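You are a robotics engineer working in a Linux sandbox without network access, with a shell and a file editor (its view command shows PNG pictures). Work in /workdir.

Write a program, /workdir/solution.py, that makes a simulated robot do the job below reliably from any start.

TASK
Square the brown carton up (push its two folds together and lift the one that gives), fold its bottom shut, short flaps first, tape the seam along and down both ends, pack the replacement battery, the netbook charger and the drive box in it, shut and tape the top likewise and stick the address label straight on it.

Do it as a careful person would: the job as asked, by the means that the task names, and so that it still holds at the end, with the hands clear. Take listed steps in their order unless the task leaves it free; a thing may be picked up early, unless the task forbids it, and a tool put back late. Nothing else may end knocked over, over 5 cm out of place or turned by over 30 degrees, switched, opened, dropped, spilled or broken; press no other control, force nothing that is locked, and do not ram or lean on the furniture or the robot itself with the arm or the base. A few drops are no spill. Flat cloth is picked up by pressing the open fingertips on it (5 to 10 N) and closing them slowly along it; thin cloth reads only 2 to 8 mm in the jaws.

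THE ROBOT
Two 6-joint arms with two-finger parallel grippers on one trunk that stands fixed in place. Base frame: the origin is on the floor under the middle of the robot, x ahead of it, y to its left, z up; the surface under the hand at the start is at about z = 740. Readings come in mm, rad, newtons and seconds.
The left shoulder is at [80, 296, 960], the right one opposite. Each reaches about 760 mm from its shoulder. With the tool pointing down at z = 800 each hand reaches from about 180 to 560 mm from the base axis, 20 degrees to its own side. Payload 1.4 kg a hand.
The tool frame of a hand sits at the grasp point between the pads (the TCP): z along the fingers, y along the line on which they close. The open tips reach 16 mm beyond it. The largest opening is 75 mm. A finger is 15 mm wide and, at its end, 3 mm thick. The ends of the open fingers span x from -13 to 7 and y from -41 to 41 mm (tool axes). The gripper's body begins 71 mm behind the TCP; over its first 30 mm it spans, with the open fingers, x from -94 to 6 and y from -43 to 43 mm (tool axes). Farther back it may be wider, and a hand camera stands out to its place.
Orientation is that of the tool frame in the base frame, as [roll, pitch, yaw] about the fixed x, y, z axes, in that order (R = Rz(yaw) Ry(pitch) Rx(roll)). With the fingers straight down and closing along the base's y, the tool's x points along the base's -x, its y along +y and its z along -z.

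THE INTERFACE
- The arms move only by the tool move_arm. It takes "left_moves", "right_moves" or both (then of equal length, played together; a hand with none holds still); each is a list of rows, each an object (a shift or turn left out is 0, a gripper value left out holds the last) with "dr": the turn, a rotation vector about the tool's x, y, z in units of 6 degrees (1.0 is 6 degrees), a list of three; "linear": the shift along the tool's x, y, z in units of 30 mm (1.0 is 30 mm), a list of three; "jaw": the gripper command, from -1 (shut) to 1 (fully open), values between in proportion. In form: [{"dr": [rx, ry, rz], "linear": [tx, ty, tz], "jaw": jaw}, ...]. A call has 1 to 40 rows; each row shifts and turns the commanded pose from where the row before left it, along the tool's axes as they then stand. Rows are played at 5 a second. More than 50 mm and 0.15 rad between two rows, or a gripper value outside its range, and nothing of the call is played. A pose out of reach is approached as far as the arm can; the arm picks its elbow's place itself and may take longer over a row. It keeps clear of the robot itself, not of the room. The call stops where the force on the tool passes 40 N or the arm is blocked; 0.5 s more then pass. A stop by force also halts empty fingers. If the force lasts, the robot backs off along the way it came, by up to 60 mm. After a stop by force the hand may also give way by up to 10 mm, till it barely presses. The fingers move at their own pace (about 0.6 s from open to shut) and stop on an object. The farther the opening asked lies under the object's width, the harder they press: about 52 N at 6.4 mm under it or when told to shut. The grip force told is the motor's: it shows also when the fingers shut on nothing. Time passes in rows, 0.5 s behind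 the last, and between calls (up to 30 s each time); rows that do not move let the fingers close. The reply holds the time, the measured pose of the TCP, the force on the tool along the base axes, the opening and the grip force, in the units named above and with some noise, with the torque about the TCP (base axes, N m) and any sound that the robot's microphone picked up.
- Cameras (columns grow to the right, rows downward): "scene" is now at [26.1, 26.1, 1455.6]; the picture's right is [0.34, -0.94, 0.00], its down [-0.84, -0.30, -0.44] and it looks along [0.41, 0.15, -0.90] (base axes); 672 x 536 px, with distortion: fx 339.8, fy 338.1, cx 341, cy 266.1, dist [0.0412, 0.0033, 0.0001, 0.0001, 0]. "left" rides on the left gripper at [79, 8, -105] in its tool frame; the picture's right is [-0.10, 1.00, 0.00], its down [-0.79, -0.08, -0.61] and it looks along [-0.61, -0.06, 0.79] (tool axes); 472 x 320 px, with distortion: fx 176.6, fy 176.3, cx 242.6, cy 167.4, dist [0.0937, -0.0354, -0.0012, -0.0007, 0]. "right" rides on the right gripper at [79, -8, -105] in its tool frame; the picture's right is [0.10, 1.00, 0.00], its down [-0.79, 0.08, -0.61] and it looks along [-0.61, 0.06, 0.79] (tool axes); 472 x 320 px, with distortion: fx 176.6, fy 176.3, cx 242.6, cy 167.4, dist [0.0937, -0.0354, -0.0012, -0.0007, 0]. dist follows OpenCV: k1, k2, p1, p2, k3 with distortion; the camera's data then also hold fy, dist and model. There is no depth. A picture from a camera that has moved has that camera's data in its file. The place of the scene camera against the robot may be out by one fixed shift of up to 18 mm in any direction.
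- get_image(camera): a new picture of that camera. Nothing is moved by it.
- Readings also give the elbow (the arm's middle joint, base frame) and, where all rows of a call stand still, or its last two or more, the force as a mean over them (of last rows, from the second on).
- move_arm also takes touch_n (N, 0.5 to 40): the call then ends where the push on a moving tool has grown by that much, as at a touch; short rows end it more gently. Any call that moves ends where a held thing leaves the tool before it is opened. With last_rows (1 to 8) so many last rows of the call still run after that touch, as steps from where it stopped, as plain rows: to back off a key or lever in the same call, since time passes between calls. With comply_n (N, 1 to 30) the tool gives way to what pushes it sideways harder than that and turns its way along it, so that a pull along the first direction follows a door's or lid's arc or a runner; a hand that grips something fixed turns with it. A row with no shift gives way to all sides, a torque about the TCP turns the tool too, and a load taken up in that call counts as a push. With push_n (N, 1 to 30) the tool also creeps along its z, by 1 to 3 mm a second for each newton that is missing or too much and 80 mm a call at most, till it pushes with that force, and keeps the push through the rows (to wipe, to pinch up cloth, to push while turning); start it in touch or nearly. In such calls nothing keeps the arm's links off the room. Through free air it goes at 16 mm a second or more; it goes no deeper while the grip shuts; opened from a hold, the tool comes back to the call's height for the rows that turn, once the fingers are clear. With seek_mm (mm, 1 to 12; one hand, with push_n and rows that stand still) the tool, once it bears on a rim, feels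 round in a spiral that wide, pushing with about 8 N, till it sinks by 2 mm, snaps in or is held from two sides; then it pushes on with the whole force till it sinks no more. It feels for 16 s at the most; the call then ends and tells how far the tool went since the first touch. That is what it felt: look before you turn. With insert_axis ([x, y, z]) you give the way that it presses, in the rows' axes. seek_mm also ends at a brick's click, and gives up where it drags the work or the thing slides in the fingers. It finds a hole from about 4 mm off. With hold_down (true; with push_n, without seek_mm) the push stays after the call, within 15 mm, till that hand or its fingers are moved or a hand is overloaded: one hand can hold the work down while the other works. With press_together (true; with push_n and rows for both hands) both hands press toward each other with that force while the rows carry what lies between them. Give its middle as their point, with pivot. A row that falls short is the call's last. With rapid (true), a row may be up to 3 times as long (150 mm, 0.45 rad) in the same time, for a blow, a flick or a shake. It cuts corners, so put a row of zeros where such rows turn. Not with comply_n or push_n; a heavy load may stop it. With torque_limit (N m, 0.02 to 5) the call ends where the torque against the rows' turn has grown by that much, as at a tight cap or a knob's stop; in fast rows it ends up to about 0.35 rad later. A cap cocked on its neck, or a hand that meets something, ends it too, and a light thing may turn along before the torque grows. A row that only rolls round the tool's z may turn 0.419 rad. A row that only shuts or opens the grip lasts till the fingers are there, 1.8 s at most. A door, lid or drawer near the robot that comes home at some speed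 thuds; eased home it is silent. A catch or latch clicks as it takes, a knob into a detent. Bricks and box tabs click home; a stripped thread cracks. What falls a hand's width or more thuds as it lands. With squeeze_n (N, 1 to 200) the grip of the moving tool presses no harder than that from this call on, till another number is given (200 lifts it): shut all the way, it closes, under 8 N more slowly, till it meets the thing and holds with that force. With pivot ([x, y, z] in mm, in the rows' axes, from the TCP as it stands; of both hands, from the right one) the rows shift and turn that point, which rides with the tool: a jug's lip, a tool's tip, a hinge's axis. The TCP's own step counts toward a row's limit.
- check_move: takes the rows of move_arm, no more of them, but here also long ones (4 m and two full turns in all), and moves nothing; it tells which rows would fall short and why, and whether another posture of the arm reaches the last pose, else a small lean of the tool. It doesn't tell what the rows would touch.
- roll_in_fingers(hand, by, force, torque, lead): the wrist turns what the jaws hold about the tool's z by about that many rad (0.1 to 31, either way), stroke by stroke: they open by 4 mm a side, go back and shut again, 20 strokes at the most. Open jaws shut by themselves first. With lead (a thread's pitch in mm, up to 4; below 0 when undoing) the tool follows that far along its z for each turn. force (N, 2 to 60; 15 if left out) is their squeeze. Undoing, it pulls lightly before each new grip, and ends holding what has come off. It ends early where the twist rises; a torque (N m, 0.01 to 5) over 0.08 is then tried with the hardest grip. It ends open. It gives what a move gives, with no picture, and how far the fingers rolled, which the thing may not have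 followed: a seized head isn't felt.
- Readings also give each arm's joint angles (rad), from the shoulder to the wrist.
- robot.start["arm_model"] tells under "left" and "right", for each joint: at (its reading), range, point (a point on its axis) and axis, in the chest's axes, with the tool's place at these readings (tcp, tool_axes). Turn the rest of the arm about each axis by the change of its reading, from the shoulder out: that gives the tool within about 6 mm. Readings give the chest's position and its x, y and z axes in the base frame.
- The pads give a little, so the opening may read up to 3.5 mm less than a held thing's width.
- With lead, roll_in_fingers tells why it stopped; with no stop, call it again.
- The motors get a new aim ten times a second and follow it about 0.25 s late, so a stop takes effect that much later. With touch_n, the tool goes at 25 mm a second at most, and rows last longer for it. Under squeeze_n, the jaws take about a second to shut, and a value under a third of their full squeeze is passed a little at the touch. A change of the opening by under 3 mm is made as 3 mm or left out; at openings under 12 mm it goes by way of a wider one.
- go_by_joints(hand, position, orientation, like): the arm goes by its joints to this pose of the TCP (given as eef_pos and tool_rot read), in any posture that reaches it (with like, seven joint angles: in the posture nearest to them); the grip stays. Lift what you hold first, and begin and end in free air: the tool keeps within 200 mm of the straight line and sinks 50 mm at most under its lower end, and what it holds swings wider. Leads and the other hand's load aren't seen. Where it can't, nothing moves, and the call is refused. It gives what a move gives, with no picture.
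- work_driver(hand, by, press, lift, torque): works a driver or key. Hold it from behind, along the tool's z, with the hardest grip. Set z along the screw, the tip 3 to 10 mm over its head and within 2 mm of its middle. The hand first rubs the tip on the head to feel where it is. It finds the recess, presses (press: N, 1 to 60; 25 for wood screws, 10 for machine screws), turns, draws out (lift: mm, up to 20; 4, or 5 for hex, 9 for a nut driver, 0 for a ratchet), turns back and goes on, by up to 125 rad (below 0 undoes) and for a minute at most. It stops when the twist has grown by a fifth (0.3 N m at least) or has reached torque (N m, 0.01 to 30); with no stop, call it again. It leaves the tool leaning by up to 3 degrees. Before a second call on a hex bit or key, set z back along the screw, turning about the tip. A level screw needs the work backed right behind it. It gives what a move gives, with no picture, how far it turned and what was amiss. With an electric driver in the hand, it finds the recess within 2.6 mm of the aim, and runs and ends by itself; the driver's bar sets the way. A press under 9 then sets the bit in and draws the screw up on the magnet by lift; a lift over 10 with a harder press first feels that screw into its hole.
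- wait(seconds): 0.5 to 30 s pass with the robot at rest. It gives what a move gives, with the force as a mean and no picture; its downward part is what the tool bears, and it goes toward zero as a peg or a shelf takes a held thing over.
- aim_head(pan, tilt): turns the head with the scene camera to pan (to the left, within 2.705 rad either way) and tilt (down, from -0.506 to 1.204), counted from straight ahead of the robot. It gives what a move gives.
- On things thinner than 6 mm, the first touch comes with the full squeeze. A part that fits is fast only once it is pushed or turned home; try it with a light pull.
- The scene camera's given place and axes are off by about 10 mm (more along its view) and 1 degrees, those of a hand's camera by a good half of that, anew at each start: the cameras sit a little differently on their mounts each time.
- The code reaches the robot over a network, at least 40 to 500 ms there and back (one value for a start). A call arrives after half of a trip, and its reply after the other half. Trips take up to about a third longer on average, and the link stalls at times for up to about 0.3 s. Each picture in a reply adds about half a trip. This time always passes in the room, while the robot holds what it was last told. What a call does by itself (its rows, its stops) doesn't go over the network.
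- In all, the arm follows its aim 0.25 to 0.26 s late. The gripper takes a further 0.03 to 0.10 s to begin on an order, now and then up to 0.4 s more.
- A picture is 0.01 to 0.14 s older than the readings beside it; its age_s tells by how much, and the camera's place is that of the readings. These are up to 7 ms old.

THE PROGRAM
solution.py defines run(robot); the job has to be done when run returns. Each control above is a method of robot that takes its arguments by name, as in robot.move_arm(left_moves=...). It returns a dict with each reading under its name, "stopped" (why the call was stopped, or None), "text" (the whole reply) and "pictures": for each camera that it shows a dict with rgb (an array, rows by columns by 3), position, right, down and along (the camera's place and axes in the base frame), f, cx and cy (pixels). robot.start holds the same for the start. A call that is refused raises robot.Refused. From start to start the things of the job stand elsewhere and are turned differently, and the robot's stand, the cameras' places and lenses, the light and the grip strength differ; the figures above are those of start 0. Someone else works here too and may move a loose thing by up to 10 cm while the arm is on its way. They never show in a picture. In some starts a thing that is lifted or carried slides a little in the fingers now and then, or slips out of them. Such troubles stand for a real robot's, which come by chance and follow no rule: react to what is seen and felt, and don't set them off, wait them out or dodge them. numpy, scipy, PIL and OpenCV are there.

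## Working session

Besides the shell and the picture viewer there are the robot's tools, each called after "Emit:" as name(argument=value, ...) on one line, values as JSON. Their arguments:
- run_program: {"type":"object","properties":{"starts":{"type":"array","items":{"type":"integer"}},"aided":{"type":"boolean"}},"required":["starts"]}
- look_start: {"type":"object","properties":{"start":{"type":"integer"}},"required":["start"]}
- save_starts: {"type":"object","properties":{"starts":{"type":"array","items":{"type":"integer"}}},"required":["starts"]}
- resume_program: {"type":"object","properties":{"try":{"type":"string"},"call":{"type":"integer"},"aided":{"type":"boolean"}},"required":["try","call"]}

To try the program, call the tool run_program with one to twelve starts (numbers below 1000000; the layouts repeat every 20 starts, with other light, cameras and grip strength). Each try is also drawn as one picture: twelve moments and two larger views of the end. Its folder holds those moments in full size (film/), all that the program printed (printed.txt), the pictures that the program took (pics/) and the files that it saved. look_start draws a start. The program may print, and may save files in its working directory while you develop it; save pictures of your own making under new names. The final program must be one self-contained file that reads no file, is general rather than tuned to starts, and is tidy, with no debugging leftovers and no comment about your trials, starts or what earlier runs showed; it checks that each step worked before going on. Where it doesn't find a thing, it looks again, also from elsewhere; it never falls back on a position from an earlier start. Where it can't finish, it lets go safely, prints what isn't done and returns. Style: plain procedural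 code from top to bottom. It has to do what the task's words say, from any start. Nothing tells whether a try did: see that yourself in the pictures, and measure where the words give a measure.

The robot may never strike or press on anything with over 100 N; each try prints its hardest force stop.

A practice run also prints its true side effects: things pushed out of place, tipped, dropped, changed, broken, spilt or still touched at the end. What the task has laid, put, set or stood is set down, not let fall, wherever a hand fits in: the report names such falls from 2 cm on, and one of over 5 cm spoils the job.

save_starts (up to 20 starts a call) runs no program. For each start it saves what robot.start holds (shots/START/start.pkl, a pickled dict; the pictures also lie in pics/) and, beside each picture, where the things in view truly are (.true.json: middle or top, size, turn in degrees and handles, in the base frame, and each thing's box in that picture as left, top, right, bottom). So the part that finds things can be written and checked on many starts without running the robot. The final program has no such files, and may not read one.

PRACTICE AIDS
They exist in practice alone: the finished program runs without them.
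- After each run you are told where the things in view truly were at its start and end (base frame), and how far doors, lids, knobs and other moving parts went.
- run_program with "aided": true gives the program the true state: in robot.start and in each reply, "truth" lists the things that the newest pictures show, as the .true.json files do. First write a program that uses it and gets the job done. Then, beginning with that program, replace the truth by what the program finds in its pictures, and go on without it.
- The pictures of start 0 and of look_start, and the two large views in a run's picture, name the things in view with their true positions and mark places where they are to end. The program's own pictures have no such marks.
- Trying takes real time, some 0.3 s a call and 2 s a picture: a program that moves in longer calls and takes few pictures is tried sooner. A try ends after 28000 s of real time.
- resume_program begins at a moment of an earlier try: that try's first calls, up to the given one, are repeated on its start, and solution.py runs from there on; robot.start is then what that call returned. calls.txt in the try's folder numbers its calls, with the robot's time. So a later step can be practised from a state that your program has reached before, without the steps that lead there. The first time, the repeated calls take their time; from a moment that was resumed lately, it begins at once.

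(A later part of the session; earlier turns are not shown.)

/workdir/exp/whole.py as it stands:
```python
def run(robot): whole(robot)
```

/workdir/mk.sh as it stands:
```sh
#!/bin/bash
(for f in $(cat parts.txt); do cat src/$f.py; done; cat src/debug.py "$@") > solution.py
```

Emit:
resume_program(try="090_start49", call=251, aided=true)

```text
start 49: the program ran to its end; ended at 795 s after 169 calls; force stops 0; side effects: none; picture: runs/094_start49/film.png
truly, at the start (base frame, mm): brown carton middle [289.0, -14.0, 742.0], turned -73.0 degrees; replacement battery middle [461.0, 287.0, 749.0], turned 60.0 degrees; brown carton inside top [251.0, -25.0, 813.0], turned -73.0 degrees; netbook charger middle [324.0, 166.0, 754.0], turned -153.0 degrees; drive box middle [512.0, -49.0, 751.0], turned 77.0 degrees; address label middle [616.0, -285.0, 815.0], turned -80.0 degrees; brown carton back wall middle [331.0, -147.0, 751.0], turned to 178.0 degrees (shut 90.0, open 0.0); brown carton back bottom flap middle [253.0, -171.0, 751.0], turned to 0.0 degrees (shut 90.0, open 0.0); brown carton back top flap middle [408.0, -123.0, 751.0], turned to 0.0 degrees (shut 90.0, open 0.0); brown carton front bottom flap middle [211.0, -38.0, 742.0], turned to 0.0 degrees (shut 90.0, open 0.0); brown carton left wall middle [277.0, 25.0, 748.0], turned to 2.0 degrees (shut 90.0, open 0.0); brown carton front top flap middle [366.0, 11.0, 742.0], turned to 0.0 degrees (shut 90.0, open 0.0); brown carton left bottom flap middle [203.0, 2.0, 748.0], turned to 0.0 degrees (shut 90.0, open 0.0); brown carton left top flap middle [351.0, 48.0, 748.0], turned to 0.0 degrees (shut 90.0, open 0.0); label feeder middle [641.0, -280.0, 777.0], turned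 -80.0 degrees; red tape gun middle [494.0, -459.0, 769.0], turned 4.0 degrees
truly, at the end (base frame, mm): brown carton middle [406.0, 6.0, 856.0], turned -15.0 degrees; replacement battery middle [465.0, 300.0, 749.0], turned 0.0 degrees; brown carton inside top [425.0, 75.0, 896.0], turned -15.0 degrees; netbook charger middle [263.0, 279.0, 754.0], turned -108.0 degrees; drive box middle [560.0, -128.0, 751.0], turned 63.0 degrees; address label middle [616.0, -285.0, 815.0], turned -80.0 degrees; brown carton front bottom flap middle [413.0, 33.0, 924.0], turned to 52.2 degrees (shut 90.0, open 0.0); brown carton back bottom flap middle [443.0, 116.0, 924.0], turned to 52.0 degrees (shut 90.0, open 0.0); brown carton back wall middle [450.0, 143.0, 856.0], turned to 92.8 degrees (shut 90.0, open 0.0); brown carton left bottom flap middle [354.0, 93.0, 899.0], turned to 88.9 degrees (shut 90.0, open 0.0); brown carton right bottom flap middle [502.0, 56.0, 899.0], turned to 88.7 degrees (shut 90.0, open 0.0); brown carton left wall middle [320.0, 104.0, 856.0], turned to 87.2 degrees (shut 90.0, open 0.0); brown carton back top flap middle [450.0, 142.0, 775.0], turned to 0.6 degrees (shut 90.0, open 0.0); brown carton right wall middle [536.0, 45.0, 856.0], turned to 87.2 degrees (shut 90.0, open 0.0); brown carton front top flap middle [406.0, 7.0, 775.0], turned to 0.8 degrees (shut 90.0, open 0.0); brown carton left top flap middle [321.0, 104.0, 779.0], turned to 1.2 degrees (shut 90.0, open 0.0)
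truly, parts that move: brown carton back wall turns from 90 (shut) to 0 (open) degrees: 178 at the start, 45 to 178 on the way, 92.8 at the end; brown carton back bottom flap turns from 90 (shut) to 0 (open) degrees: 0 at the start, -14.7 to 90.3 on the way, 52 at the end; brown carton back top flap turns from 90 (shut) to 0 (open) degrees: 0 at the start, 0 to 1.8 on the way, 0.6 at the end; brown carton front bottom flap turns from 90 (shut) to 0 (open) degrees: 0 at the start, -0.4 to 90.3 on the way, 52.2 at the end; brown carton left wall turns from 90 (shut) to 0 (open) degrees: 2 at the start, 2 to 135 on the way, 87.2 at the end; brown carton front top flap turns from 90 (shut) to 0 (open) degrees: 0 at the start, -1 to 3.6 on the way, 0.8 at the end; brown carton left bottom flap turns from 90 (shut) to 0 (open) degrees: 0 at the start, 0 to 149.6 on the way, 88.9 at the end; brown carton left top flap turns from 90 (shut) to 0 (open) degrees: 0 at the start, 0 to 3.1 on the way, 1.2 at the end
420 The carton is done
```

```bash
cd /workdir && for r in 093_start41 094_start49; do grep -E "^break|pinched|bent|broken|tools|swept|sh148|Trouble|dragged|STOP|done" runs/$r/log.txt | cut -c1-170; echo; done; cat exp/k2.py; tail -1 solution.py
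```

```text
break 0 left [np.float64(16.0), np.float64(-92.0)] -1.0 24.0 0.0
#227 pinched c [404. 138. 856.] -87.0 n [   0    0 -100] bbf:-3 lw:86
#229 bent c [404. 142. 856.] -86.0 n [   0    0 -100] bbf:-3 lbf:51 lw:86
#233 broken c [405. 134. 856.] -87.0 n [   0    0 -100] bbf:-3 lbf:24 lw:85
break 1 left [np.float64(16.0), np.float64(-74.0)] -1.0 24.0 0.0
#245 pinched c [401. 137. 857.] -84.0 n [   0    0 -100] bbf:-3 lbf:24 lw:86 rbf:-3
#247 bent c [402. 141. 856.] -85.0 n [   0    0 -100] bbf:-3 lbf:24 lw:88 rbf:51
#251 broken c [402. 148. 856.] -84.0 n [   0    0 -100] bbf:-3 lbf:24 lw:87 rbf:24
tools 23 [ 5.  0. -9.] [-9.  0. -5.] [-5. -0. -9.] [ 9.  0. -5.]
#264 swept c [402. 148. 856.] -84.0 n [   0    0 -100] bbf:-3 lbf:24 lw:87 rbf:25
#281 sh148 c [403. 149. 856.] -83.0 n [   0    0 -100] bbf:-3 lw:87
#283 sh148 c [403. 149. 856.] -83.0 n [   0    0 -100] bbf:-3 lw:87
#288 done c [400. 147. 856.] -83.0 n [   0    0 -100] bbf:-3 lbf:87 lw:88
#305 dragged c [461. 118. 860.] -10.0 n [   0   -2 -100] bbf:-3 lbf:87 lw:87
tools 26 [ 4. -6. -7.] [-1. -8.  6.] [ 0.  7. -7.] [ 9. -4. -4.]
#377 done c [458. 114. 856.] -9.0 n [   0    0 -100] bbf:51 fbf:52 lw:87
The carton is done

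break 0 right [np.float64(-60.0), np.float64(16.0)] -1.0 24.0 0.0
#264 pinched c [376. -28. 856.] -74.0 n [   0    0 -100] bbf:-7 lbf:5 lw:88
#266 bent c [378. -28. 856.] -74.0 n [   0    0 -100] bbf:-7 lbf:51 lw:87
#270 broken c [381. -34. 856.] -74.0 n [   0    0 -100] bbf:-7 lbf:24 lw:86
break 1 right [np.float64(-65.0), np.float64(16.0)] -1.0 24.0 0.0
#283 pinched c [375. -29. 856.] -72.0 n [   0    0 -100] bbf:-7 lbf:24 lw:89
#285 bent c [375. -28. 856.] -73.0 n [   0    0 -100] bbf:-7 lbf:24 lw:88 rbf:51
#289 broken c [374. -22. 856.] -71.0 n [   0    0 -100] bbf:-7 lbf:24 lw:88 rbf:24
tools 20 [ 5.  0. -9.] [-9.  0. -5.] [-5. -0. -9.] [ 9.  0. -5.]
#303 swept c [374. -22. 856.] -71.0 n [   0    0 -100] bbf:-7 lbf:25 lw:88 rbf:25
#320 sh148 c [374. -20. 856.] -71.0 n [   0    0 -100] bbf:-7 lw:89
#322 sh148 c [374. -20. 856.] -71.0 n [   0    0 -100] bbf:-7 lw:89
#327 done c [374. -20. 856.] -71.0 n [   0    0 -100] bbf:-7 lbf:88 lw:89
#348 dragged c [434.  77. 858.] -16.0 n [  -1    0 -100] bbf:-7 lbf:88 lw:87
tools 26 [ 4. -6. -7.] [-1. -8.  6.] [ 0.  7. -7.] [ 9. -4. -4.]
#420 done c [428.  74. 856.] -15.0 n [   0    0 -100] bbf:52 fbf:52 lw:87
The carton is done

def run(robot): auto(robot,2)
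def run(robot): auto(robot,2)
```

```bash
cd /workdir && ./mk.sh exp/whole.py && export OMP_NUM_THREADS=1 OPENBLAS_NUM_THREADS=1 && cat alldry.sh && ./alldry.sh 2 12 && tail -n 8 tmp/d2.txt tmp/d12.txt | cut -c1-160; grep -c '!!' tmp/d2.txt tmp/d12.txt; grep -h "Trouble" tmp/d2.txt tmp/d12.txt
```

```text
#!/bin/bash
export OMP_NUM_THREADS=1 OPENBLAS_NUM_THREADS=1
echo "$@" | tr ' ' '\n' | xargs -P2 -I{} sh -c 'python dry.py {} > tmp/d{}.txt 2>&1'
for s in "$@"; do echo "L$s moves $(grep -c '^move ' tmp/d$s.txt) $(tail -1 tmp/d$s.txt) | $(grep '^work' tmp/d$s.txt | cut -c1-70)"; grep '!!\|Trouble\|Not done\|Error' tmp/d$s.txt | grep -v "take_label.*fixed -\?[0-2] " | cut -c1-150 | head -6; done
L2 moves 3 dry end, calls 474 cpu 170 | work 2 [440.   0. 155.] [ 2.9 29.3 18.2] 30.43013009381103 15.17260088
L12 moves 3 dry end, calls 474 cpu 165 | work 1 [425. 120. 170.] [10.9 19.7  7.2] 50.33467951092449 15.43062178
   !! 378 ['go', 'tape', 'attempt'] ['r'] margin 39 trunk 38 arms 99 fixed 2 
   !! 435 ['take_label', 'label', 'attempt'] ['l'] margin 52 trunk 99 arms 99 fixed 3 
==> tmp/d2.txt <==
===== 14 put the tape gun back t None
take gun right 21.5
===== 15 stick the label on t None
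label 12 right 1 35 [ 0. 22. 90.] 35.0
   !! 434 ['go', 'take_label', 'label'] ['r'] margin 16 trunk 80 arms 99 fixed -1 
label fit 0.7 [430.9 -20.  245. ] [430.9 -20.  837. ] 245.0
The carton is done
dry end, calls 474 cpu 170

==> tmp/d12.txt <==
take gun right 21.5
===== 15 stick the label on t None
label 14 left -1 35 [  0. -22.  90.] 45.0
   !! 434 ['go', 'take_label', 'label'] ['l'] margin 54 trunk 99 arms 99 fixed -1 
   !! 435 ['take_label', 'label', 'attempt'] ['l'] margin 52 trunk 99 arms 99 fixed 3 
label fit 0.7 [429.  141.6 260. ] [429.  141.6 837. ] 260.0
The carton is done
dry end, calls 474 cpu 165
tmp/d2.txt:1
tmp/d12.txt:3
```

Emit:
run_program(starts=[52,54,55,56,57,58,59,73,62,63,70,68], aided=true)

```text
start 52: the program ran to its end; ended at 2726 s after 1216 calls; force stops 0; side effects: none; picture: runs/095_start52/film.png
truly, at the start (base frame, mm): brown carton middle [286.0, 38.0, 742.0], turned -103.0 degrees; replacement battery middle [292.0, 344.0, 749.0], turned 177.0 degrees; brown carton inside top [248.0, 46.0, 813.0], turned -103.0 degrees; netbook charger middle [341.0, 240.0, 754.0], turned -108.0 degrees; drive box middle [503.0, 83.0, 751.0], turned 93.0 degrees; address label middle [524.0, -120.0, 815.0], turned -107.0 degrees; brown carton back wall middle [256.0, -99.0, 751.0], turned to 178.0 degrees (shut 90.0, open 0.0); brown carton back top flap middle [335.0, -117.0, 751.0], turned to 0.0 degrees (shut 90.0, open 0.0); brown carton back bottom flap middle [176.0, -81.0, 751.0], turned to 0.0 degrees (shut 90.0, open 0.0); brown carton left wall middle [295.0, 77.0, 748.0], turned to 2.0 degrees (shut 90.0, open 0.0); brown carton front top flap middle [366.0, 20.0, 742.0], turned to 0.0 degrees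 (shut 90.0, open 0.0); brown carton front bottom flap middle [207.0, 55.0, 742.0], turned to 0.0 degrees (shut 90.0, open 0.0); brown carton left top flap middle [371.0, 60.0, 748.0], turned to 0.0 degrees (shut 90.0, open 0.0); brown carton left bottom flap middle [220.0, 94.0, 748.0], turned to 0.0 degrees (shut 90.0, open 0.0); label feeder middle [549.0, -128.0, 777.0], turned -107.0 degrees; carton leaflet middle [701.0, 232.0, 873.0], turned -94.0 degrees
truly, at the end (base frame, mm): brown carton middle [428.0, 158.0, 787.0], turned -8.0 degrees; address label middle [423.0, 115.0, 835.0], turned -95.0 degrees; folded blue t-shirt middle [313.0, -630.0, 771.0], turned -89.0 degrees; folded grey t-shirt middle [305.0, -638.0, 750.0], turned -91.0 degrees
truly, parts that move: brown carton back wall turns from 90 (shut) to 0 (open) degrees: 178 at the start, 45 to 178 on the way, 92.1 at the end; brown carton back top flap turns from 90 (shut) to 0 (open) degrees: 0 at the start, -8.4 to 90.3 on the way, 90.2 at the end; brown carton back bottom flap turns from 90 (shut) to 0 (open) degrees: 0 at the start, -11 to 90.4 on the way, 90 at the end; brown carton left wall turns from 90 (shut) to 0 (open) degrees: 2 at the start, 2 to 135 on the way, 87.9 at the end; brown carton front top flap turns from 90 (shut) to 0 (open) degrees: 0 at the start, -1.1 to 90.4 on the way, 90.3 at the end; brown carton front bottom flap turns from 90 (shut) to 0 (open) degrees: 0 at the start, -2 to 90.4 on the way, 90 at the end; brown carton left top flap turns from 90 (shut) to 0 (open) degrees: 0 at the start, -3.9 to 146.7 on the way, 89.9 at the end; brown carton left bottom flap turns from 90 (shut) to 0 (open) degrees: 0 at the start, -5.5 to 149.6 on the way, 89.7 at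 the end
554 Trouble: the tape did not stick all the way
857 Trouble: the drive box slipped out of the hand
1216 The carton is done

start 54: the program ran to its end; ended at 2118 s after 1035 calls; force stops 0; side effects: none; picture: runs/095_start54/film.png
truly, at the start (base frame, mm): brown carton middle [320.0, 70.0, 742.0], turned -90.0 degrees; replacement battery middle [511.0, 298.0, 749.0], turned -144.0 degrees; brown carton inside top [280.0, 70.0, 813.0], turned -90.0 degrees; netbook charger middle [235.0, 308.0, 754.0], turned 162.0 degrees; drive box middle [510.0, 169.0, 751.0], turned -165.0 degrees; address label middle [550.0, -90.0, 815.0], turned -90.0 degrees; brown carton back bottom flap middle [239.0, -70.0, 751.0], turned to 0.0 degrees (shut 90.0, open 0.0); brown carton back wall middle [320.0, -70.0, 751.0], turned to 178.0 degrees (shut 90.0, open 0.0); brown carton front bottom flap middle [239.0, 70.0, 742.0], turned to 0.0 degrees (shut 90.0, open 0.0); brown carton back top flap middle [401.0, -70.0, 751.0], turned to 0.0 degrees (shut 90.0, open 0.0); brown carton left bottom flap middle [243.0, 110.0, 748.0], turned to 0.0 degrees (shut 90.0, open 0.0); brown carton left wall middle [320.0, 110.0, 748.0], turned to 2.0 degrees (shut 90.0, open 0.0); brown carton front top flap middle [401.0, 70.0, 742.0], turned to 0.0 degrees (shut 90.0, open 0.0); brown carton left top flap middle [397.0, 110.0, 748.0], turned to 0.0 degrees (shut 90.0, open 0.0); red tape gun middle [364.0, -306.0, 769.0], turned 10.0 degrees; label feeder middle [576.0, -90.0, 777.0], turned -90.0 degrees
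truly, at the end (base frame, mm): brown carton middle [417.0, 29.0, 787.0], turned 161.0 degrees; address label middle [432.0, 83.0, 835.0], turned -110.0 degrees; folded blue t-shirt middle [313.0, -630.0, 771.0], turned -89.0 degrees; folded grey t-shirt middle [305.0, -638.0, 750.0], turned -91.0 degrees
truly, parts that move: brown carton back bottom flap turns from 90 (shut) to 0 (open) degrees: 0 at the start, -12.4 to 90.4 on the way, 90 at the end; brown carton back wall turns from 90 (shut) to 0 (open) degrees: 178 at the start, 45 to 178 on the way, 91.8 at the end; brown carton front bottom flap turns from 90 (shut) to 0 (open) degrees: 0 at the start, -0.9 to 90.4 on the way, 90 at the end; brown carton back top flap turns from 90 (shut) to 0 (open) degrees: 0 at the start, -8.4 to 90.3 on the way, 90.2 at the end; brown carton left bottom flap turns from 90 (shut) to 0 (open) degrees: 0 at the start, -1.2 to 150 on the way, 89.7 at the end; brown carton left wall turns from 90 (shut) to 0 (open) degrees: 2 at the start, 2 to 135 on the way, 88.2 at the end; brown carton front top flap turns from 90 (shut) to 0 (open) degrees: 0 at the start, -0.6 to 90.3 on the way, 90.2 at the end; brown carton left top flap turns from 90 (shut) to 0 (open) degrees: 0 at the start, -5.3 to 146.8 on the way, 90 at the end
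808 Trouble: a long flap did not go down
1035 The carton is done

start 55: the program ran to its end; ended at 2589 s after 1106 calls; force stops 0; side effects: none; picture: runs/095_start55/film.png
truly, at the start (base frame, mm): brown carton middle [450.0, -11.0, 742.0], turned -76.0 degrees; replacement battery middle [418.0, 206.0, 749.0], turned -160.0 degrees; brown carton inside top [412.0, -20.0, 813.0], turned -76.0 degrees; netbook charger middle [306.0, 412.0, 754.0], turned -66.0 degrees; drive box middle [632.0, 93.0, 751.0], turned 71.0 degrees; address label middle [698.0, -142.0, 815.0], turned -93.0 degrees; brown carton front bottom flap middle [371.0, -30.0, 742.0], turned to 0.0 degrees (shut 90.0, open 0.0); brown carton back bottom flap middle [404.0, -166.0, 751.0], turned to 0.0 degrees (shut 90.0, open 0.0); brown carton left bottom flap middle [366.0, 10.0, 748.0], turned to 0.0 degrees (shut 90.0, open 0.0); brown carton back wall middle [483.0, -147.0, 751.0], turned to 178.0 degrees (shut 90.0, open 0.0); brown carton left wall middle [441.0, 28.0, 748.0], turned to 2.0 degrees (shut 90.0, open 0.0); brown carton front top flap middle [530.0, 8.0, 742.0], turned to 0.0 degrees (shut 90.0, open 0.0); brown carton back top flap middle [562.0, -128.0, 751.0], turned to 0.0 degrees (shut 90.0, open 0.0); brown carton left top flap middle [516.0, 46.0, 748.0], turned to 0.0 degrees (shut 90.0, open 0.0); red tape gun middle [438.0, -338.0, 769.0], turned 11.0 degrees; label feeder middle [724.0, -143.0, 777.0], turned -93.0 degrees
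truly, at the end (base frame, mm): brown carton middle [402.0, 8.0, 787.0], turned 162.0 degrees; address label middle [418.0, 49.0, 835.0], turned -108.0 degrees; folded blue t-shirt middle [413.0, -680.0, 771.0], turned -89.0 degrees; folded grey t-shirt middle [405.0, -688.0, 750.0], turned -91.0 degrees
truly, parts that move: brown carton front bottom flap turns from 90 (shut) to 0 (open) degrees: 0 at the start, -0.6 to 90.4 on the way, 90 at the end; brown carton back bottom flap turns from 90 (shut) to 0 (open) degrees: 0 at the start, -10.4 to 90.3 on the way, 90 at the end; brown carton left bottom flap turns from 90 (shut) to 0 (open) degrees: 0 at the start, -6.2 to 149.1 on the way, 89.7 at the end; brown carton back wall turns from 90 (shut) to 0 (open) degrees: 178 at the start, 45 to 178 on the way, 91.9 at the end; brown carton left wall turns from 90 (shut) to 0 (open) degrees: 2 at the start, 2 to 135 on the way, 88.1 at the end; brown carton front top flap turns from 90 (shut) to 0 (open) degrees: 0 at the start, -0.4 to 90.3 on the way, 90.3 at the end; brown carton back top flap turns from 90 (shut) to 0 (open) degrees: 0 at the start, -5.5 to 90.4 on the way, 90.2 at the end; brown carton left top flap turns from 90 (shut) to 0 (open) degrees: 0 at the start, -4.2 to 146.8 on the way, 90 at the end
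847 Trouble: a long flap did not go down
872 Trouble: a long flap did not go down
1106 The carton is done

start 56: the program ran to its end; ended at 2288 s after 1104 calls; force stops 0; side effects: none; picture: runs/095_start56/film.png
truly, at the start (base frame, mm): brown carton middle [353.0, -77.0, 742.0], turned -89.0 degrees; replacement battery middle [551.0, 205.0, 749.0], turned -134.0 degrees; brown carton inside top [313.0, -78.0, 813.0], turned -89.0 degrees; netbook charger middle [356.0, 208.0, 754.0], turned -80.0 degrees; drive box middle [559.0, -105.0, 751.0], turned -162.0 degrees; address label middle [652.0, -252.0, 815.0], turned -109.0 degrees; brown carton back wall middle [355.0, -217.0, 751.0], turned to 178.0 degrees (shut 90.0, open 0.0); brown carton back bottom flap middle [274.0, -218.0, 751.0], turned to 0.0 degrees (shut 90.0, open 0.0); brown carton back top flap middle [437.0, -215.0, 751.0], turned to 0.0 degrees (shut 90.0, open 0.0); brown carton front bottom flap middle [272.0, -78.0, 742.0], turned to 0.0 degrees (shut 90.0, open 0.0); brown carton front top flap middle [434.0, -75.0, 742.0], turned to 0.0 degrees (shut 90.0, open 0.0); brown carton left wall middle [352.0, -37.0, 748.0], turned to 2.0 degrees (shut 90.0, open 0.0); brown carton left bottom flap middle [275.0, -38.0, 748.0], turned to 0.0 degrees (shut 90.0, open 0.0); brown carton left top flap middle [430.0, -35.0, 748.0], turned to 0.0 degrees (shut 90.0, open 0.0); label feeder middle [677.0, -261.0, 777.0], turned -109.0 degrees; red tape gun middle [549.0, -481.0, 769.0], turned 16.0 degrees
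truly, at the end (base frame, mm): brown carton middle [423.0, -17.0, 787.0], turned 164.0 degrees; address label middle [434.0, 31.0, 835.0], turned -107.0 degrees; folded blue t-shirt middle [413.0, -780.0, 771.0], turned -89.0 degrees
truly, parts that move: brown carton back wall turns from 90 (shut) to 0 (open) degrees: 178 at the start, 45 to 178 on the way, 91.9 at the end; brown carton back bottom flap turns from 90 (shut) to 0 (open) degrees: 0 at the start, -11.1 to 90.3 on the way, 90 at the end; brown carton back top flap turns from 90 (shut) to 0 (open) degrees: 0 at the start, -9.3 to 90.3 on the way, 90.2 at the end; brown carton front bottom flap turns from 90 (shut) to 0 (open) degrees: 0 at the start, -0.6 to 90.4 on the way, 90 at the end; brown carton front top flap turns from 90 (shut) to 0 (open) degrees: 0 at the start, -0.5 to 90.3 on the way, 90.3 at the end; brown carton left wall turns from 90 (shut) to 0 (open) degrees: 2 at the start, 2 to 135 on the way, 88.1 at the end; brown carton left bottom flap turns from 90 (shut) to 0 (open) degrees: 0 at the start, 0 to 150.3 on the way, 89.7 at the end; brown carton left top flap turns from 90 (shut) to 0 (open) degrees: 0 at the start, -9.6 to 146.8 on the way, 90 at the end
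870 Trouble: a long flap did not go down
1104 The carton is done

start 57: the program ran to its end; ended at 2303 s after 1084 calls; force stops 0; side effects: none; picture: runs/095_start57/film.png
truly, at the start (base frame, mm): brown carton middle [370.0, -80.0, 742.0], turned -90.0 degrees; replacement battery middle [327.0, 221.0, 749.0], turned 169.0 degrees; brown carton inside top [330.0, -80.0, 813.0], turned -90.0 degrees; netbook charger middle [532.0, -115.0, 754.0], turned 102.0 degrees; drive box middle [537.0, 171.0, 751.0], turned 152.0 degrees; address label middle [600.0, -240.0, 815.0], turned -90.0 degrees; brown carton back bottom flap middle [289.0, -220.0, 751.0], turned to 0.0 degrees (shut 90.0, open 0.0); brown carton back wall middle [370.0, -220.0, 751.0], turned to 178.0 degrees (shut 90.0, open 0.0); brown carton front bottom flap middle [289.0, -80.0, 742.0], turned to 0.0 degrees (shut 90.0, open 0.0); brown carton left bottom flap middle [293.0, -40.0, 748.0], turned to 0.0 degrees (shut 90.0, open 0.0); brown carton left wall middle [370.0, -40.0, 748.0], turned to 2.0 degrees (shut 90.0, open 0.0); brown carton back top flap middle [451.0, -220.0, 751.0], turned to 0.0 degrees (shut 90.0, open 0.0); brown carton front top flap middle [451.0, -80.0, 742.0], turned to 0.0 degrees (shut 90.0, open 0.0); brown carton left top flap middle [447.0, -40.0, 748.0], turned to 0.0 degrees (shut 90.0, open 0.0); red tape gun middle [414.0, -456.0, 769.0], turned 10.0 degrees; label feeder middle [626.0, -240.0, 777.0], turned -90.0 degrees
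truly, at the end (base frame, mm): brown carton middle [410.0, -17.0, 787.0], turned 161.0 degrees; address label middle [424.0, 35.0, 835.0], turned -110.0 degrees; folded blue t-shirt middle [363.0, -780.0, 771.0], turned -89.0 degrees; red tape gun middle [410.0, -459.0, 769.0], turned 9.0 degrees
truly, parts that move: brown carton back bottom flap turns from 90 (shut) to 0 (open) degrees: 0 at the start, -9.6 to 90.4 on the way, 90 at the end; brown carton back wall turns from 90 (shut) to 0 (open) degrees: 178 at the start, 45 to 178 on the way, 92 at the end; brown carton front bottom flap turns from 90 (shut) to 0 (open) degrees: 0 at the start, -1.2 to 90.4 on the way, 90 at the end; brown carton left bottom flap turns from 90 (shut) to 0 (open) degrees: 0 at the start, 0 to 152.4 on the way, 89.7 at the end; brown carton left wall turns from 90 (shut) to 0 (open) degrees: 2 at the start, 2 to 135 on the way, 88 at the end; brown carton back top flap turns from 90 (shut) to 0 (open) degrees: 0 at the start, -10.4 to 90.4 on the way, 90.2 at the end; brown carton front top flap turns from 90 (shut) to 0 (open) degrees: 0 at the start, -0.7 to 90.3 on the way, 90.3 at the end; brown carton left top flap turns from 90 (shut) to 0 (open) degrees: 0 at the start, -10.1 to 146.7 on the way, 90 at the end
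297 Trouble: a short flap did not go down
1084 The carton is done

start 58: the program did not end by itself; ended at 177 s after 66 calls; force stops 0; side effects: none; picture: runs/095_start58/film.png
truly, at the start (base frame, mm): brown carton middle [379.0, -128.0, 742.0], turned -85.0 degrees; replacement battery middle [358.0, 147.0, 749.0], turned 107.0 degrees; brown carton inside top [339.0, -132.0, 813.0], turned -85.0 degrees; netbook charger middle [515.0, 52.0, 754.0], turned -170.0 degrees; drive box middle [621.0, -40.0, 751.0], turned -24.0 degrees; address label middle [668.0, -279.0, 815.0], turned -112.0 degrees; brown carton back bottom flap middle [310.0, -275.0, 751.0], turned to 0.0 degrees (shut 90.0, open 0.0); brown carton back wall middle [391.0, -268.0, 751.0], turned to 178.0 degrees (shut 90.0, open 0.0); brown carton front bottom flap middle [298.0, -135.0, 742.0], turned to 0.0 degrees (shut 90.0, open 0.0); brown carton left bottom flap middle [298.0, -95.0, 748.0], turned to 0.0 degrees (shut 90.0, open 0.0); brown carton back top flap middle [472.0, -261.0, 751.0], turned to 0.0 degrees (shut 90.0, open 0.0); brown carton left wall middle [375.0, -88.0, 748.0], turned to 2.0 degrees (shut 90.0, open 0.0); brown carton front top flap middle [460.0, -121.0, 742.0], turned to 0.0 degrees (shut 90.0, open 0.0); brown carton left top flap middle [453.0, -82.0, 748.0], turned to 0.0 degrees (shut 90.0, open 0.0); red tape gun middle [485.0, -521.0, 769.0], turned 18.0 degrees; label feeder middle [692.0, -289.0, 777.0], turned -112.0 degrees
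truly, at the end (base frame, mm): replacement battery middle [358.0, 147.0, 749.0], turned 107.0 degrees; brown carton inside top [339.0, -132.0, 813.0], turned -85.0 degrees; netbook charger middle [515.0, 52.0, 754.0], turned -170.0 degrees; drive box middle [621.0, -40.0, 751.0], turned -24.0 degrees; address label middle [668.0, -279.0, 815.0], turned -112.0 degrees; red tape gun middle [485.0, -521.0, 769.0], turned 18.0 degrees
truly, parts that move: brown carton back bottom flap turns from 90 (shut) to 0 (open) degrees: 0 at the start, 0 to 0 on the way, 0 at the end; brown carton back wall turns from 90 (shut) to 0 (open) degrees: 178 at the start, 178 to 178 on the way, 178 at the end; brown carton front bottom flap turns from 90 (shut) to 0 (open) degrees: 0 at the start, 0 to 0 on the way, 0 at the end; brown carton left bottom flap turns from 90 (shut) to 0 (open) degrees: 0 at the start, 0 to 0 on the way, 0 at the end; brown carton back top flap turns from 90 (shut) to 0 (open) degrees: 0 at the start, 0 to 0 on the way, 0 at the end; brown carton left wall turns from 90 (shut) to 0 (open) degrees: 2 at the start, 2 to 2 on the way, 2 at the end; brown carton front top flap turns from 90 (shut) to 0 (open) degrees: 0 at the start, 0 to 0 on the way, 0 at the end; brown carton left top flap turns from 90 (shut) to 0 (open) degrees: 0 at the start, 0 to 0 on the way, 0 at the end

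start 59: the program ran to its end; ended at 2294 s after 1127 calls; force stops 0; side effects: none; picture: runs/095_start59/film.png
truly, at the start (base frame, mm): brown carton middle [392.0, -122.0, 742.0], turned -81.0 degrees; replacement battery middle [401.0, 237.0, 749.0], turned -82.0 degrees; brown carton inside top [353.0, -128.0, 813.0], turned -81.0 degrees; netbook charger middle [274.0, 152.0, 754.0], turned 131.0 degrees; drive box middle [547.0, 57.0, 751.0], turned 140.0 degrees; address label middle [567.0, -260.0, 815.0], turned -86.0 degrees; brown carton left bottom flap middle [309.0, -94.0, 748.0], turned to 0.0 degrees (shut 90.0, open 0.0); brown carton front bottom flap middle [312.0, -134.0, 742.0], turned to 0.0 degrees (shut 90.0, open 0.0); brown carton left wall middle [386.0, -82.0, 748.0], turned to 2.0 degrees (shut 90.0, open 0.0); brown carton back bottom flap middle [334.0, -273.0, 751.0], turned to 0.0 degrees (shut 90.0, open 0.0); brown carton left top flap middle [462.0, -70.0, 748.0], turned to 0.0 degrees (shut 90.0, open 0.0); brown carton back wall middle [414.0, -260.0, 751.0], turned to 178.0 degrees (shut 90.0, open 0.0); brown carton front top flap middle [472.0, -109.0, 742.0], turned to 0.0 degrees (shut 90.0, open 0.0); brown carton back top flap middle [494.0, -247.0, 751.0], turned to 0.0 degrees (shut 90.0, open 0.0); label feeder middle [593.0, -258.0, 777.0], turned -86.0 degrees; carton leaflet middle [730.0, 44.0, 873.0], turned -94.0 degrees
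truly, at the end (base frame, mm): brown carton middle [410.0, -46.0, 787.0], turned 155.0 degrees; address label middle [429.0, 1.0, 835.0], turned -115.0 degrees; red tape gun middle [426.0, -498.0, 769.0], turned 11.0 degrees; folded blue t-shirt middle [363.0, -780.0, 771.0], turned -89.0 degrees; folded grey t-shirt middle [355.0, -788.0, 750.0], turned -91.0 degrees
truly, parts that move: brown carton left bottom flap turns from 90 (shut) to 0 (open) degrees: 0 at the start, 0 to 149.8 on the way, 89.7 at the end; brown carton front bottom flap turns from 90 (shut) to 0 (open) degrees: 0 at the start, -1.3 to 90.4 on the way, 90 at the end; brown carton left wall turns from 90 (shut) to 0 (open) degrees: 2 at the start, 2 to 135 on the way, 88 at the end; brown carton back bottom flap turns from 90 (shut) to 0 (open) degrees: 0 at the start, -10 to 90.4 on the way, 90 at the end; brown carton left top flap turns from 90 (shut) to 0 (open) degrees: 0 at the start, -5.3 to 146.8 on the way, 90 at the end; brown carton back wall turns from 90 (shut) to 0 (open) degrees: 178 at the start, 45 to 178 on the way, 92 at the end; brown carton front top flap turns from 90 (shut) to 0 (open) degrees: 0 at the start, -1.2 to 90.3 on the way, 90.3 at the end; brown carton back top flap turns from 90 (shut) to 0 (open) degrees: 0 at the start, -8 to 90.4 on the way, 90.2 at the end
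1127 The carton is done

start 73: the program ran to its end; ended at 2260 s after 1061 calls; force stops 0; side effects: none; picture: runs/095_start73/film.png
truly, at the start (base frame, mm): replacement battery middle [371.0, 323.0, 749.0], turned 168.0 degrees; brown carton inside top [211.0, 94.0, 813.0], turned -74.0 degrees; netbook charger middle [498.0, 48.0, 754.0], turned 109.0 degrees; drive box middle [516.0, 206.0, 751.0], turned 175.0 degrees; address label middle [506.0, -178.0, 815.0], turned -98.0 degrees; brown carton back wall middle [287.0, -30.0, 751.0], turned to 178.0 degrees (shut 90.0, open 0.0); brown carton back bottom flap middle [209.0, -52.0, 751.0], turned to 0.0 degrees (shut 90.0, open 0.0); brown carton back top flap middle [366.0, -8.0, 751.0], turned to 0.0 degrees (shut 90.0, open 0.0); brown carton front bottom flap middle [171.0, 83.0, 742.0], turned to 0.0 degrees (shut 90.0, open 0.0); brown carton left top flap middle [313.0, 165.0, 748.0], turned to 0.0 degrees (shut 90.0, open 0.0); brown carton front top flap middle [328.0, 127.0, 742.0], turned to 0.0 degrees (shut 90.0, open 0.0); brown carton left wall middle [238.0, 143.0, 748.0], turned to 2.0 degrees (shut 90.0, open 0.0); brown carton left bottom flap middle [164.0, 122.0, 748.0], turned to 0.0 degrees (shut 90.0, open 0.0); label feeder middle [531.0, -182.0, 777.0], turned -98.0 degrees; red tape gun middle [460.0, -357.0, 769.0], turned 2.0 degrees; carton leaflet middle [699.0, 118.0, 873.0], turned -92.0 degrees
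truly, at the end (base frame, mm): brown carton middle [400.0, -31.0, 787.0], turned 154.0 degrees; address label middle [437.0, 59.0, 835.0], turned -117.0 degrees; folded blue t-shirt middle [313.0, -680.0, 771.0], turned -89.0 degrees; folded grey t-shirt middle [305.0, -688.0, 750.0], turned -91.0 degrees
truly, parts that move: brown carton back wall turns from 90 (shut) to 0 (open) degrees: 178 at the start, 45 to 178 on the way, 91.9 at the end; brown carton back bottom flap turns from 90 (shut) to 0 (open) degrees: 0 at the start, -10.4 to 90.3 on the way, 90 at the end; brown carton back top flap turns from 90 (shut) to 0 (open) degrees: 0 at the start, -9.5 to 90.4 on the way, 90.3 at the end; brown carton front bottom flap turns from 90 (shut) to 0 (open) degrees: 0 at the start, -1.8 to 90.4 on the way, 90 at the end; brown carton left top flap turns from 90 (shut) to 0 (open) degrees: 0 at the start, -5 to 146.7 on the way, 90 at the end; brown carton front top flap turns from 90 (shut) to 0 (open) degrees: 0 at the start, -2 to 90.3 on the way, 90.2 at the end; brown carton left wall turns from 90 (shut) to 0 (open) degrees: 2 at the start, 2 to 135 on the way, 88.1 at the end; brown carton left bottom flap turns from 90 (shut) to 0 (open) degrees: 0 at the start, -2.9 to 149.9 on the way, 89.7 at the end
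1061 The carton is done

start 62: the program ran to its end; ended at 2409 s after 1139 calls; force stops 0; side effects: none; picture: runs/095_start62/film.png
truly, at the start (base frame, mm): brown carton middle [312.0, -74.0, 742.0], turned -90.0 degrees; replacement battery middle [327.0, 268.0, 749.0], turned -34.0 degrees; brown carton inside top [272.0, -74.0, 813.0], turned -90.0 degrees; netbook charger middle [259.0, 147.0, 754.0], turned 160.0 degrees; drive box middle [487.0, 159.0, 751.0], turned 113.0 degrees; address label middle [514.0, -215.0, 815.0], turned -71.0 degrees; brown carton back top flap middle [394.0, -213.0, 751.0], turned to 0.0 degrees (shut 90.0, open 0.0); brown carton back wall middle [313.0, -213.0, 751.0], turned to 178.0 degrees (shut 90.0, open 0.0); brown carton front top flap middle [393.0, -73.0, 742.0], turned to 0.0 degrees (shut 90.0, open 0.0); brown carton back bottom flap middle [231.0, -214.0, 751.0], turned to 0.0 degrees (shut 90.0, open 0.0); brown carton left top flap middle [389.0, -33.0, 748.0], turned to 0.0 degrees (shut 90.0, open 0.0); brown carton left wall middle [311.0, -33.0, 748.0], turned to 2.0 degrees (shut 90.0, open 0.0); label feeder middle [539.0, -207.0, 777.0], turned -71.0 degrees; brown carton front bottom flap middle [230.0, -74.0, 742.0], turned to 0.0 degrees (shut 90.0, open 0.0); brown carton left bottom flap middle [234.0, -34.0, 748.0], turned to 0.0 degrees (shut 90.0, open 0.0); red tape gun middle [432.0, -443.0, 769.0], turned -7.0 degrees
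truly, at the end (base frame, mm): brown carton middle [385.0, -95.0, 787.0], turned 160.0 degrees; address label middle [401.0, -42.0, 835.0], turned -110.0 degrees; folded blue t-shirt middle [313.0, -730.0, 771.0], turned -89.0 degrees; folded grey t-shirt middle [305.0, -738.0, 750.0], turned -91.0 degrees; red tape gun middle [447.0, -448.0, 769.0], turned -7.0 degrees
truly, parts that move: brown carton back top flap turns from 90 (shut) to 0 (open) degrees: 0 at the start, -1.9 to 90.4 on the way, 90.2 at the end; brown carton back wall turns from 90 (shut) to 0 (open) degrees: 178 at the start, 45 to 178 on the way, 92.1 at the end; brown carton front top flap turns from 90 (shut) to 0 (open) degrees: 0 at the start, -5.2 to 90.4 on the way, 90.3 at the end; brown carton back bottom flap turns from 90 (shut) to 0 (open) degrees: 0 at the start, -16.2 to 90.4 on the way, 90 at the end; brown carton left top flap turns from 90 (shut) to 0 (open) degrees: 0 at the start, 0 to 138.4 on the way, 88.3 at the end; brown carton left wall turns from 90 (shut) to 0 (open) degrees: 2 at the start, 2 to 135 on the way, 87.9 at the end; brown carton front bottom flap turns from 90 (shut) to 0 (open) degrees: 0 at the start, -0.1 to 90.3 on the way, 90 at the end; brown carton left bottom flap turns from 90 (shut) to 0 (open) degrees: 0 at the start, 0 to 149.8 on the way, 89.7 at the end
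1139 The carton is done

start 63: the program ran to its end; ended at 2521 s after 1044 calls; force stops 0; side effects: none; picture: runs/095_start63/film.png
truly, at the start (base frame, mm): brown carton middle [420.0, -30.0, 742.0], turned -90.0 degrees; replacement battery middle [490.0, 289.0, 749.0], turned -27.0 degrees; brown carton inside top [380.0, -30.0, 813.0], turned -90.0 degrees; netbook charger middle [488.0, 151.0, 754.0], turned -9.0 degrees; drive box middle [614.0, 28.0, 751.0], turned 123.0 degrees; address label middle [650.0, -190.0, 815.0], turned -90.0 degrees; brown carton back bottom flap middle [339.0, -170.0, 751.0], turned to 0.0 degrees (shut 90.0, open 0.0); brown carton back wall middle [420.0, -170.0, 751.0], turned to 178.0 degrees (shut 90.0, open 0.0); brown carton front bottom flap middle [339.0, -30.0, 742.0], turned to 0.0 degrees (shut 90.0, open 0.0); brown carton left bottom flap middle [343.0, 10.0, 748.0], turned to 0.0 degrees (shut 90.0, open 0.0); brown carton left wall middle [420.0, 10.0, 748.0], turned to 2.0 degrees (shut 90.0, open 0.0); brown carton back top flap middle [501.0, -170.0, 751.0], turned to 0.0 degrees (shut 90.0, open 0.0); brown carton front top flap middle [501.0, -30.0, 742.0], turned to 0.0 degrees (shut 90.0, open 0.0); brown carton left top flap middle [497.0, 10.0, 748.0], turned to 0.0 degrees (shut 90.0, open 0.0); red tape gun middle [464.0, -406.0, 769.0], turned 10.0 degrees; label feeder middle [676.0, -190.0, 777.0], turned -90.0 degrees
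truly, at the end (base frame, mm): brown carton middle [409.0, -47.0, 787.0], turned 156.0 degrees; address label middle [650.0, -190.0, 815.0], turned -90.0 degrees; folded blue t-shirt middle [413.0, -730.0, 771.0], turned -89.0 degrees; folded grey t-shirt middle [405.0, -738.0, 750.0], turned -91.0 degrees
truly, parts that move: brown carton back bottom flap turns from 90 (shut) to 0 (open) degrees: 0 at the start, -12.3 to 90.4 on the way, 90 at the end; brown carton back wall turns from 90 (shut) to 0 (open) degrees: 178 at the start, 45 to 178 on the way, 92.1 at the end; brown carton front bottom flap turns from 90 (shut) to 0 (open) degrees: 0 at the start, -4.1 to 90.4 on the way, 90 at the end; brown carton left bottom flap turns from 90 (shut) to 0 (open) degrees: 0 at the start, 0 to 150.3 on the way, 89.7 at the end; brown carton left wall turns from 90 (shut) to 0 (open) degrees: 2 at the start, 2 to 135 on the way, 87.9 at the end; brown carton back top flap turns from 90 (shut) to 0 (open) degrees: 0 at the start, -10.5 to 90.4 on the way, 90.3 at the end; brown carton front top flap turns from 90 (shut) to 0 (open) degrees: 0 at the start, -2 to 90.3 on the way, 90.3 at the end; brown carton left top flap turns from 90 (shut) to 0 (open) degrees: 0 at the start, -2.6 to 147 on the way, 90 at the end
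933 Trouble: the gun slipped out of the hand
987 Trouble: the long flaps could not be held shut
1027 Trouble: the long flaps could not be held shut
1044 Not done 13 tape the top

start 70: the program ran to its end; ended at 1504 s after 744 calls; force stops 0; side effects: none; picture: runs/095_start70/film.png
truly, at the start (base frame, mm): brown carton middle [390.0, 67.0, 742.0], turned -78.0 degrees; replacement battery middle [450.0, 335.0, 749.0], turned -80.0 degrees; brown carton inside top [352.0, 58.0, 813.0], turned -78.0 degrees; netbook charger middle [314.0, 295.0, 754.0], turned 126.0 degrees; drive box middle [581.0, 272.0, 751.0], turned -164.0 degrees; address label middle [601.0, -11.0, 815.0], turned -78.0 degrees; brown carton back bottom flap middle [341.0, -87.0, 751.0], turned to 0.0 degrees (shut 90.0, open 0.0); brown carton front bottom flap middle [311.0, 49.0, 742.0], turned to 0.0 degrees (shut 90.0, open 0.0); brown carton back wall middle [420.0, -70.0, 751.0], turned to 178.0 degrees (shut 90.0, open 0.0); brown carton left bottom flap middle [306.0, 89.0, 748.0], turned to 0.0 degrees (shut 90.0, open 0.0); brown carton left wall middle [382.0, 106.0, 748.0], turned to 2.0 degrees (shut 90.0, open 0.0); brown carton left top flap middle [457.0, 123.0, 748.0], turned to 0.0 degrees (shut 90.0, open 0.0); brown carton back top flap middle [500.0, -52.0, 751.0], turned to 0.0 degrees (shut 90.0, open 0.0); brown carton front top flap middle [470.0, 84.0, 742.0], turned to 0.0 degrees (shut 90.0, open 0.0); label feeder middle [626.0, -5.0, 777.0], turned -78.0 degrees; red tape gun middle [541.0, -311.0, 769.0], turned -10.0 degrees
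truly, at the end (base frame, mm): brown carton middle [411.0, 48.0, 856.0], turned -5.0 degrees; replacement battery middle [477.0, 400.0, 749.0], turned -35.0 degrees; brown carton inside top [417.0, 120.0, 896.0], turned -5.0 degrees; netbook charger middle [279.0, 401.0, 754.0], turned 141.0 degrees; drive box middle [581.0, 272.0, 751.0], turned -164.0 degrees; address label middle [601.0, -11.0, 815.0], turned -78.0 degrees; folded blue t-shirt middle [413.0, -630.0, 771.0], turned -89.0 degrees; folded grey t-shirt middle [405.0, -638.0, 750.0], turned -91.0 degrees
truly, parts that move: brown carton back bottom flap turns from 90 (shut) to 0 (open) degrees: 0 at the start, -15.4 to 90.4 on the way, 90.3 at the end; brown carton front bottom flap turns from 90 (shut) to 0 (open) degrees: 0 at the start, -0.1 to 90.4 on the way, 90.3 at the end; brown carton back wall turns from 90 (shut) to 0 (open) degrees: 178 at the start, 45 to 178 on the way, 90.5 at the end; brown carton left bottom flap turns from 90 (shut) to 0 (open) degrees: 0 at the start, -2 to 149.1 on the way, 90 at the end; brown carton left wall turns from 90 (shut) to 0 (open) degrees: 2 at the start, 2 to 135 on the way, 89.5 at the end; brown carton left top flap turns from 90 (shut) to 0 (open) degrees: 0 at the start, 0 to 3.5 on the way, 1.1 at the end; brown carton back top flap turns from 90 (shut) to 0 (open) degrees: 0 at the start, -0.9 to 1.4 on the way, -0 at the end; brown carton front top flap turns from 90 (shut) to 0 (open) degrees: 0 at the start, -0.3 to 2.3 on the way, 1.1 at the end
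404 Trouble: the gun slipped out of the hand
515 Trouble: the tape gun ran off its way
618 Trouble: the tape gun ran off its way
725 Trouble: the tape gun ran off its way
744 Not done 7 tape the bottom

start 68: the program ran to its end; ended at 1806 s after 856 calls; force stops 0; side effects: none; picture: runs/095_start68/film.png
truly, at the start (base frame, mm): replacement battery middle [404.0, 261.0, 749.0], turned 4.0 degrees; brown carton inside top [277.0, -1.0, 813.0], turned -113.0 degrees; netbook charger middle [545.0, 170.0, 754.0], turned 39.0 degrees; drive box middle [316.0, 173.0, 751.0], turned -10.0 degrees; address label middle [574.0, -155.0, 815.0], turned -109.0 degrees; brown carton back wall middle [258.0, -145.0, 751.0], turned to 178.0 degrees (shut 90.0, open 0.0); brown carton back bottom flap middle [183.0, -113.0, 751.0], turned to 0.0 degrees (shut 90.0, open 0.0); brown carton front bottom flap middle [239.0, 15.0, 742.0], turned to 0.0 degrees (shut 90.0, open 0.0); brown carton left wall middle [329.0, 20.0, 748.0], turned to 2.0 degrees (shut 90.0, open 0.0); brown carton left bottom flap middle [258.0, 51.0, 748.0], turned to 0.0 degrees (shut 90.0, open 0.0); brown carton back top flap middle [332.0, -178.0, 751.0], turned to 0.0 degrees (shut 90.0, open 0.0); brown carton front top flap middle [388.0, -49.0, 742.0], turned to 0.0 degrees (shut 90.0, open 0.0); brown carton left top flap middle [400.0, -11.0, 748.0], turned to 0.0 degrees (shut 90.0, open 0.0); label feeder middle [599.0, -163.0, 777.0], turned -109.0 degrees; red tape gun middle [395.0, -389.0, 769.0], turned 19.0 degrees; carton leaflet middle [709.0, 170.0, 873.0], turned -90.0 degrees
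truly, at the end (base frame, mm): brown carton middle [309.0, 105.0, 787.0], turned 68.0 degrees; replacement battery middle [363.0, 70.0, 756.0], turned 94.0 degrees; brown carton inside top [376.0, 79.0, 748.0], turned 68.0 degrees; netbook charger middle [418.0, 127.0, 761.0], turned -73.0 degrees; drive box middle [320.0, 43.0, 771.0], turned -110.0 degrees; address label middle [574.0, -155.0, 815.0], turned -109.0 degrees; folded blue t-shirt middle [313.0, -680.0, 771.0], turned -89.0 degrees; folded grey t-shirt middle [305.0, -688.0, 750.0], turned -91.0 degrees
truly, parts that move: brown carton back wall turns from 90 (shut) to 0 (open) degrees: 178 at the start, 45 to 178 on the way, 92.7 at the end; brown carton back bottom flap turns from 90 (shut) to 0 (open) degrees: 0 at the start, -11.7 to 90.3 on the way, 90 at the end; brown carton front bottom flap turns from 90 (shut) to 0 (open) degrees: 0 at the start, -1.4 to 90.4 on the way, 90 at the end; brown carton left wall turns from 90 (shut) to 0 (open) degrees: 2 at the start, 2 to 135 on the way, 87.3 at the end; brown carton left bottom flap turns from 90 (shut) to 0 (open) degrees: 0 at the start, -1.2 to 149.3 on the way, 89.7 at the end; brown carton back top flap turns from 90 (shut) to 0 (open) degrees: 0 at the start, -1.9 to 2.5 on the way, -1.3 at the end; brown carton front top flap turns from 90 (shut) to 0 (open) degrees: 0 at the start, -0.5 to 1.8 on the way, -0.5 at the end; brown carton left top flap turns from 90 (shut) to 0 (open) degrees: 0 at the start, -4.3 to 124.8 on the way, 74.2 at the end
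414 Trouble: the gun slipped out of the hand
795 Trouble: a short flap did not go down
823 Trouble: a short flap did not go down
852 Trouble: a short flap did not go down
856 Not done 11 fold the top's short flaps
```

```bash
cd /workdir; cat runs/095_start58/log.txt | cut -c1-200 | tail -20; tail -20 runs/095_start58/printed.txt; tail -5 runs/095_start58/calls.txt | cut -c1-200; ls runs/095_start58
```

```text
   lea[ 7. -8. -0.] fee[ 2. -9. -1.] gun[ 1. -9.  0.] car[ 2. -6. -0.] dri[ 4. -7. -1.] bat[ 3. -3. -1.] cha[ 3. -4. -0.]
(np.float64(245.0), np.float64(265.0)) {'leaflet': array([816.,  12., -90.]), 'feeder': array([ 694., -298., -113.]), 'gun': array([ 486., -530.,   18.]), 'carton': array([ 381., -134.,  -85.]), 'driv
== checkpoint survey call 64
===== 0 plan the work t 156.1
   fit leaflet scene 0.61 [815.8  12.  -89.5]
62 151.6 s wait
63 151.7 s get_image
64 156.1 s move_arm
65 177.0 s wait
66 177.1 s get_image
calls.txt
ck_survey.pkl
film
film.png
leads.txt
log.txt
pics
printed.txt
solution.py
v005_scene.pkl
v005_scene.png
v008_left.pkl
v008_left.png
v011_left.pkl
v011_left.png
v014_left.pkl
v014_left.png
v017_left.pkl
v017_left.png
v020_left.pkl
v020_left.png
v023_left.pkl
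v023_left.png
v027_left.pkl
v027_left.png
v030_left.pkl
v030_left.png
v033_left.pkl
v033_left.png
v038_right.pkl
v038_right.png
v041_right.pkl
v041_right.png
v044_right.pkl
v044_right.png
v047_right.pkl
v047_right.png
v050_right.pkl
v050_right.png
v053_right.pkl
v053_right.png
v056_right.pkl
v056_right.png
v059_right.pkl
v059_right.png
v063_right.pkl
v063_right.png
v066_scene.pkl
v066_scene.png
```

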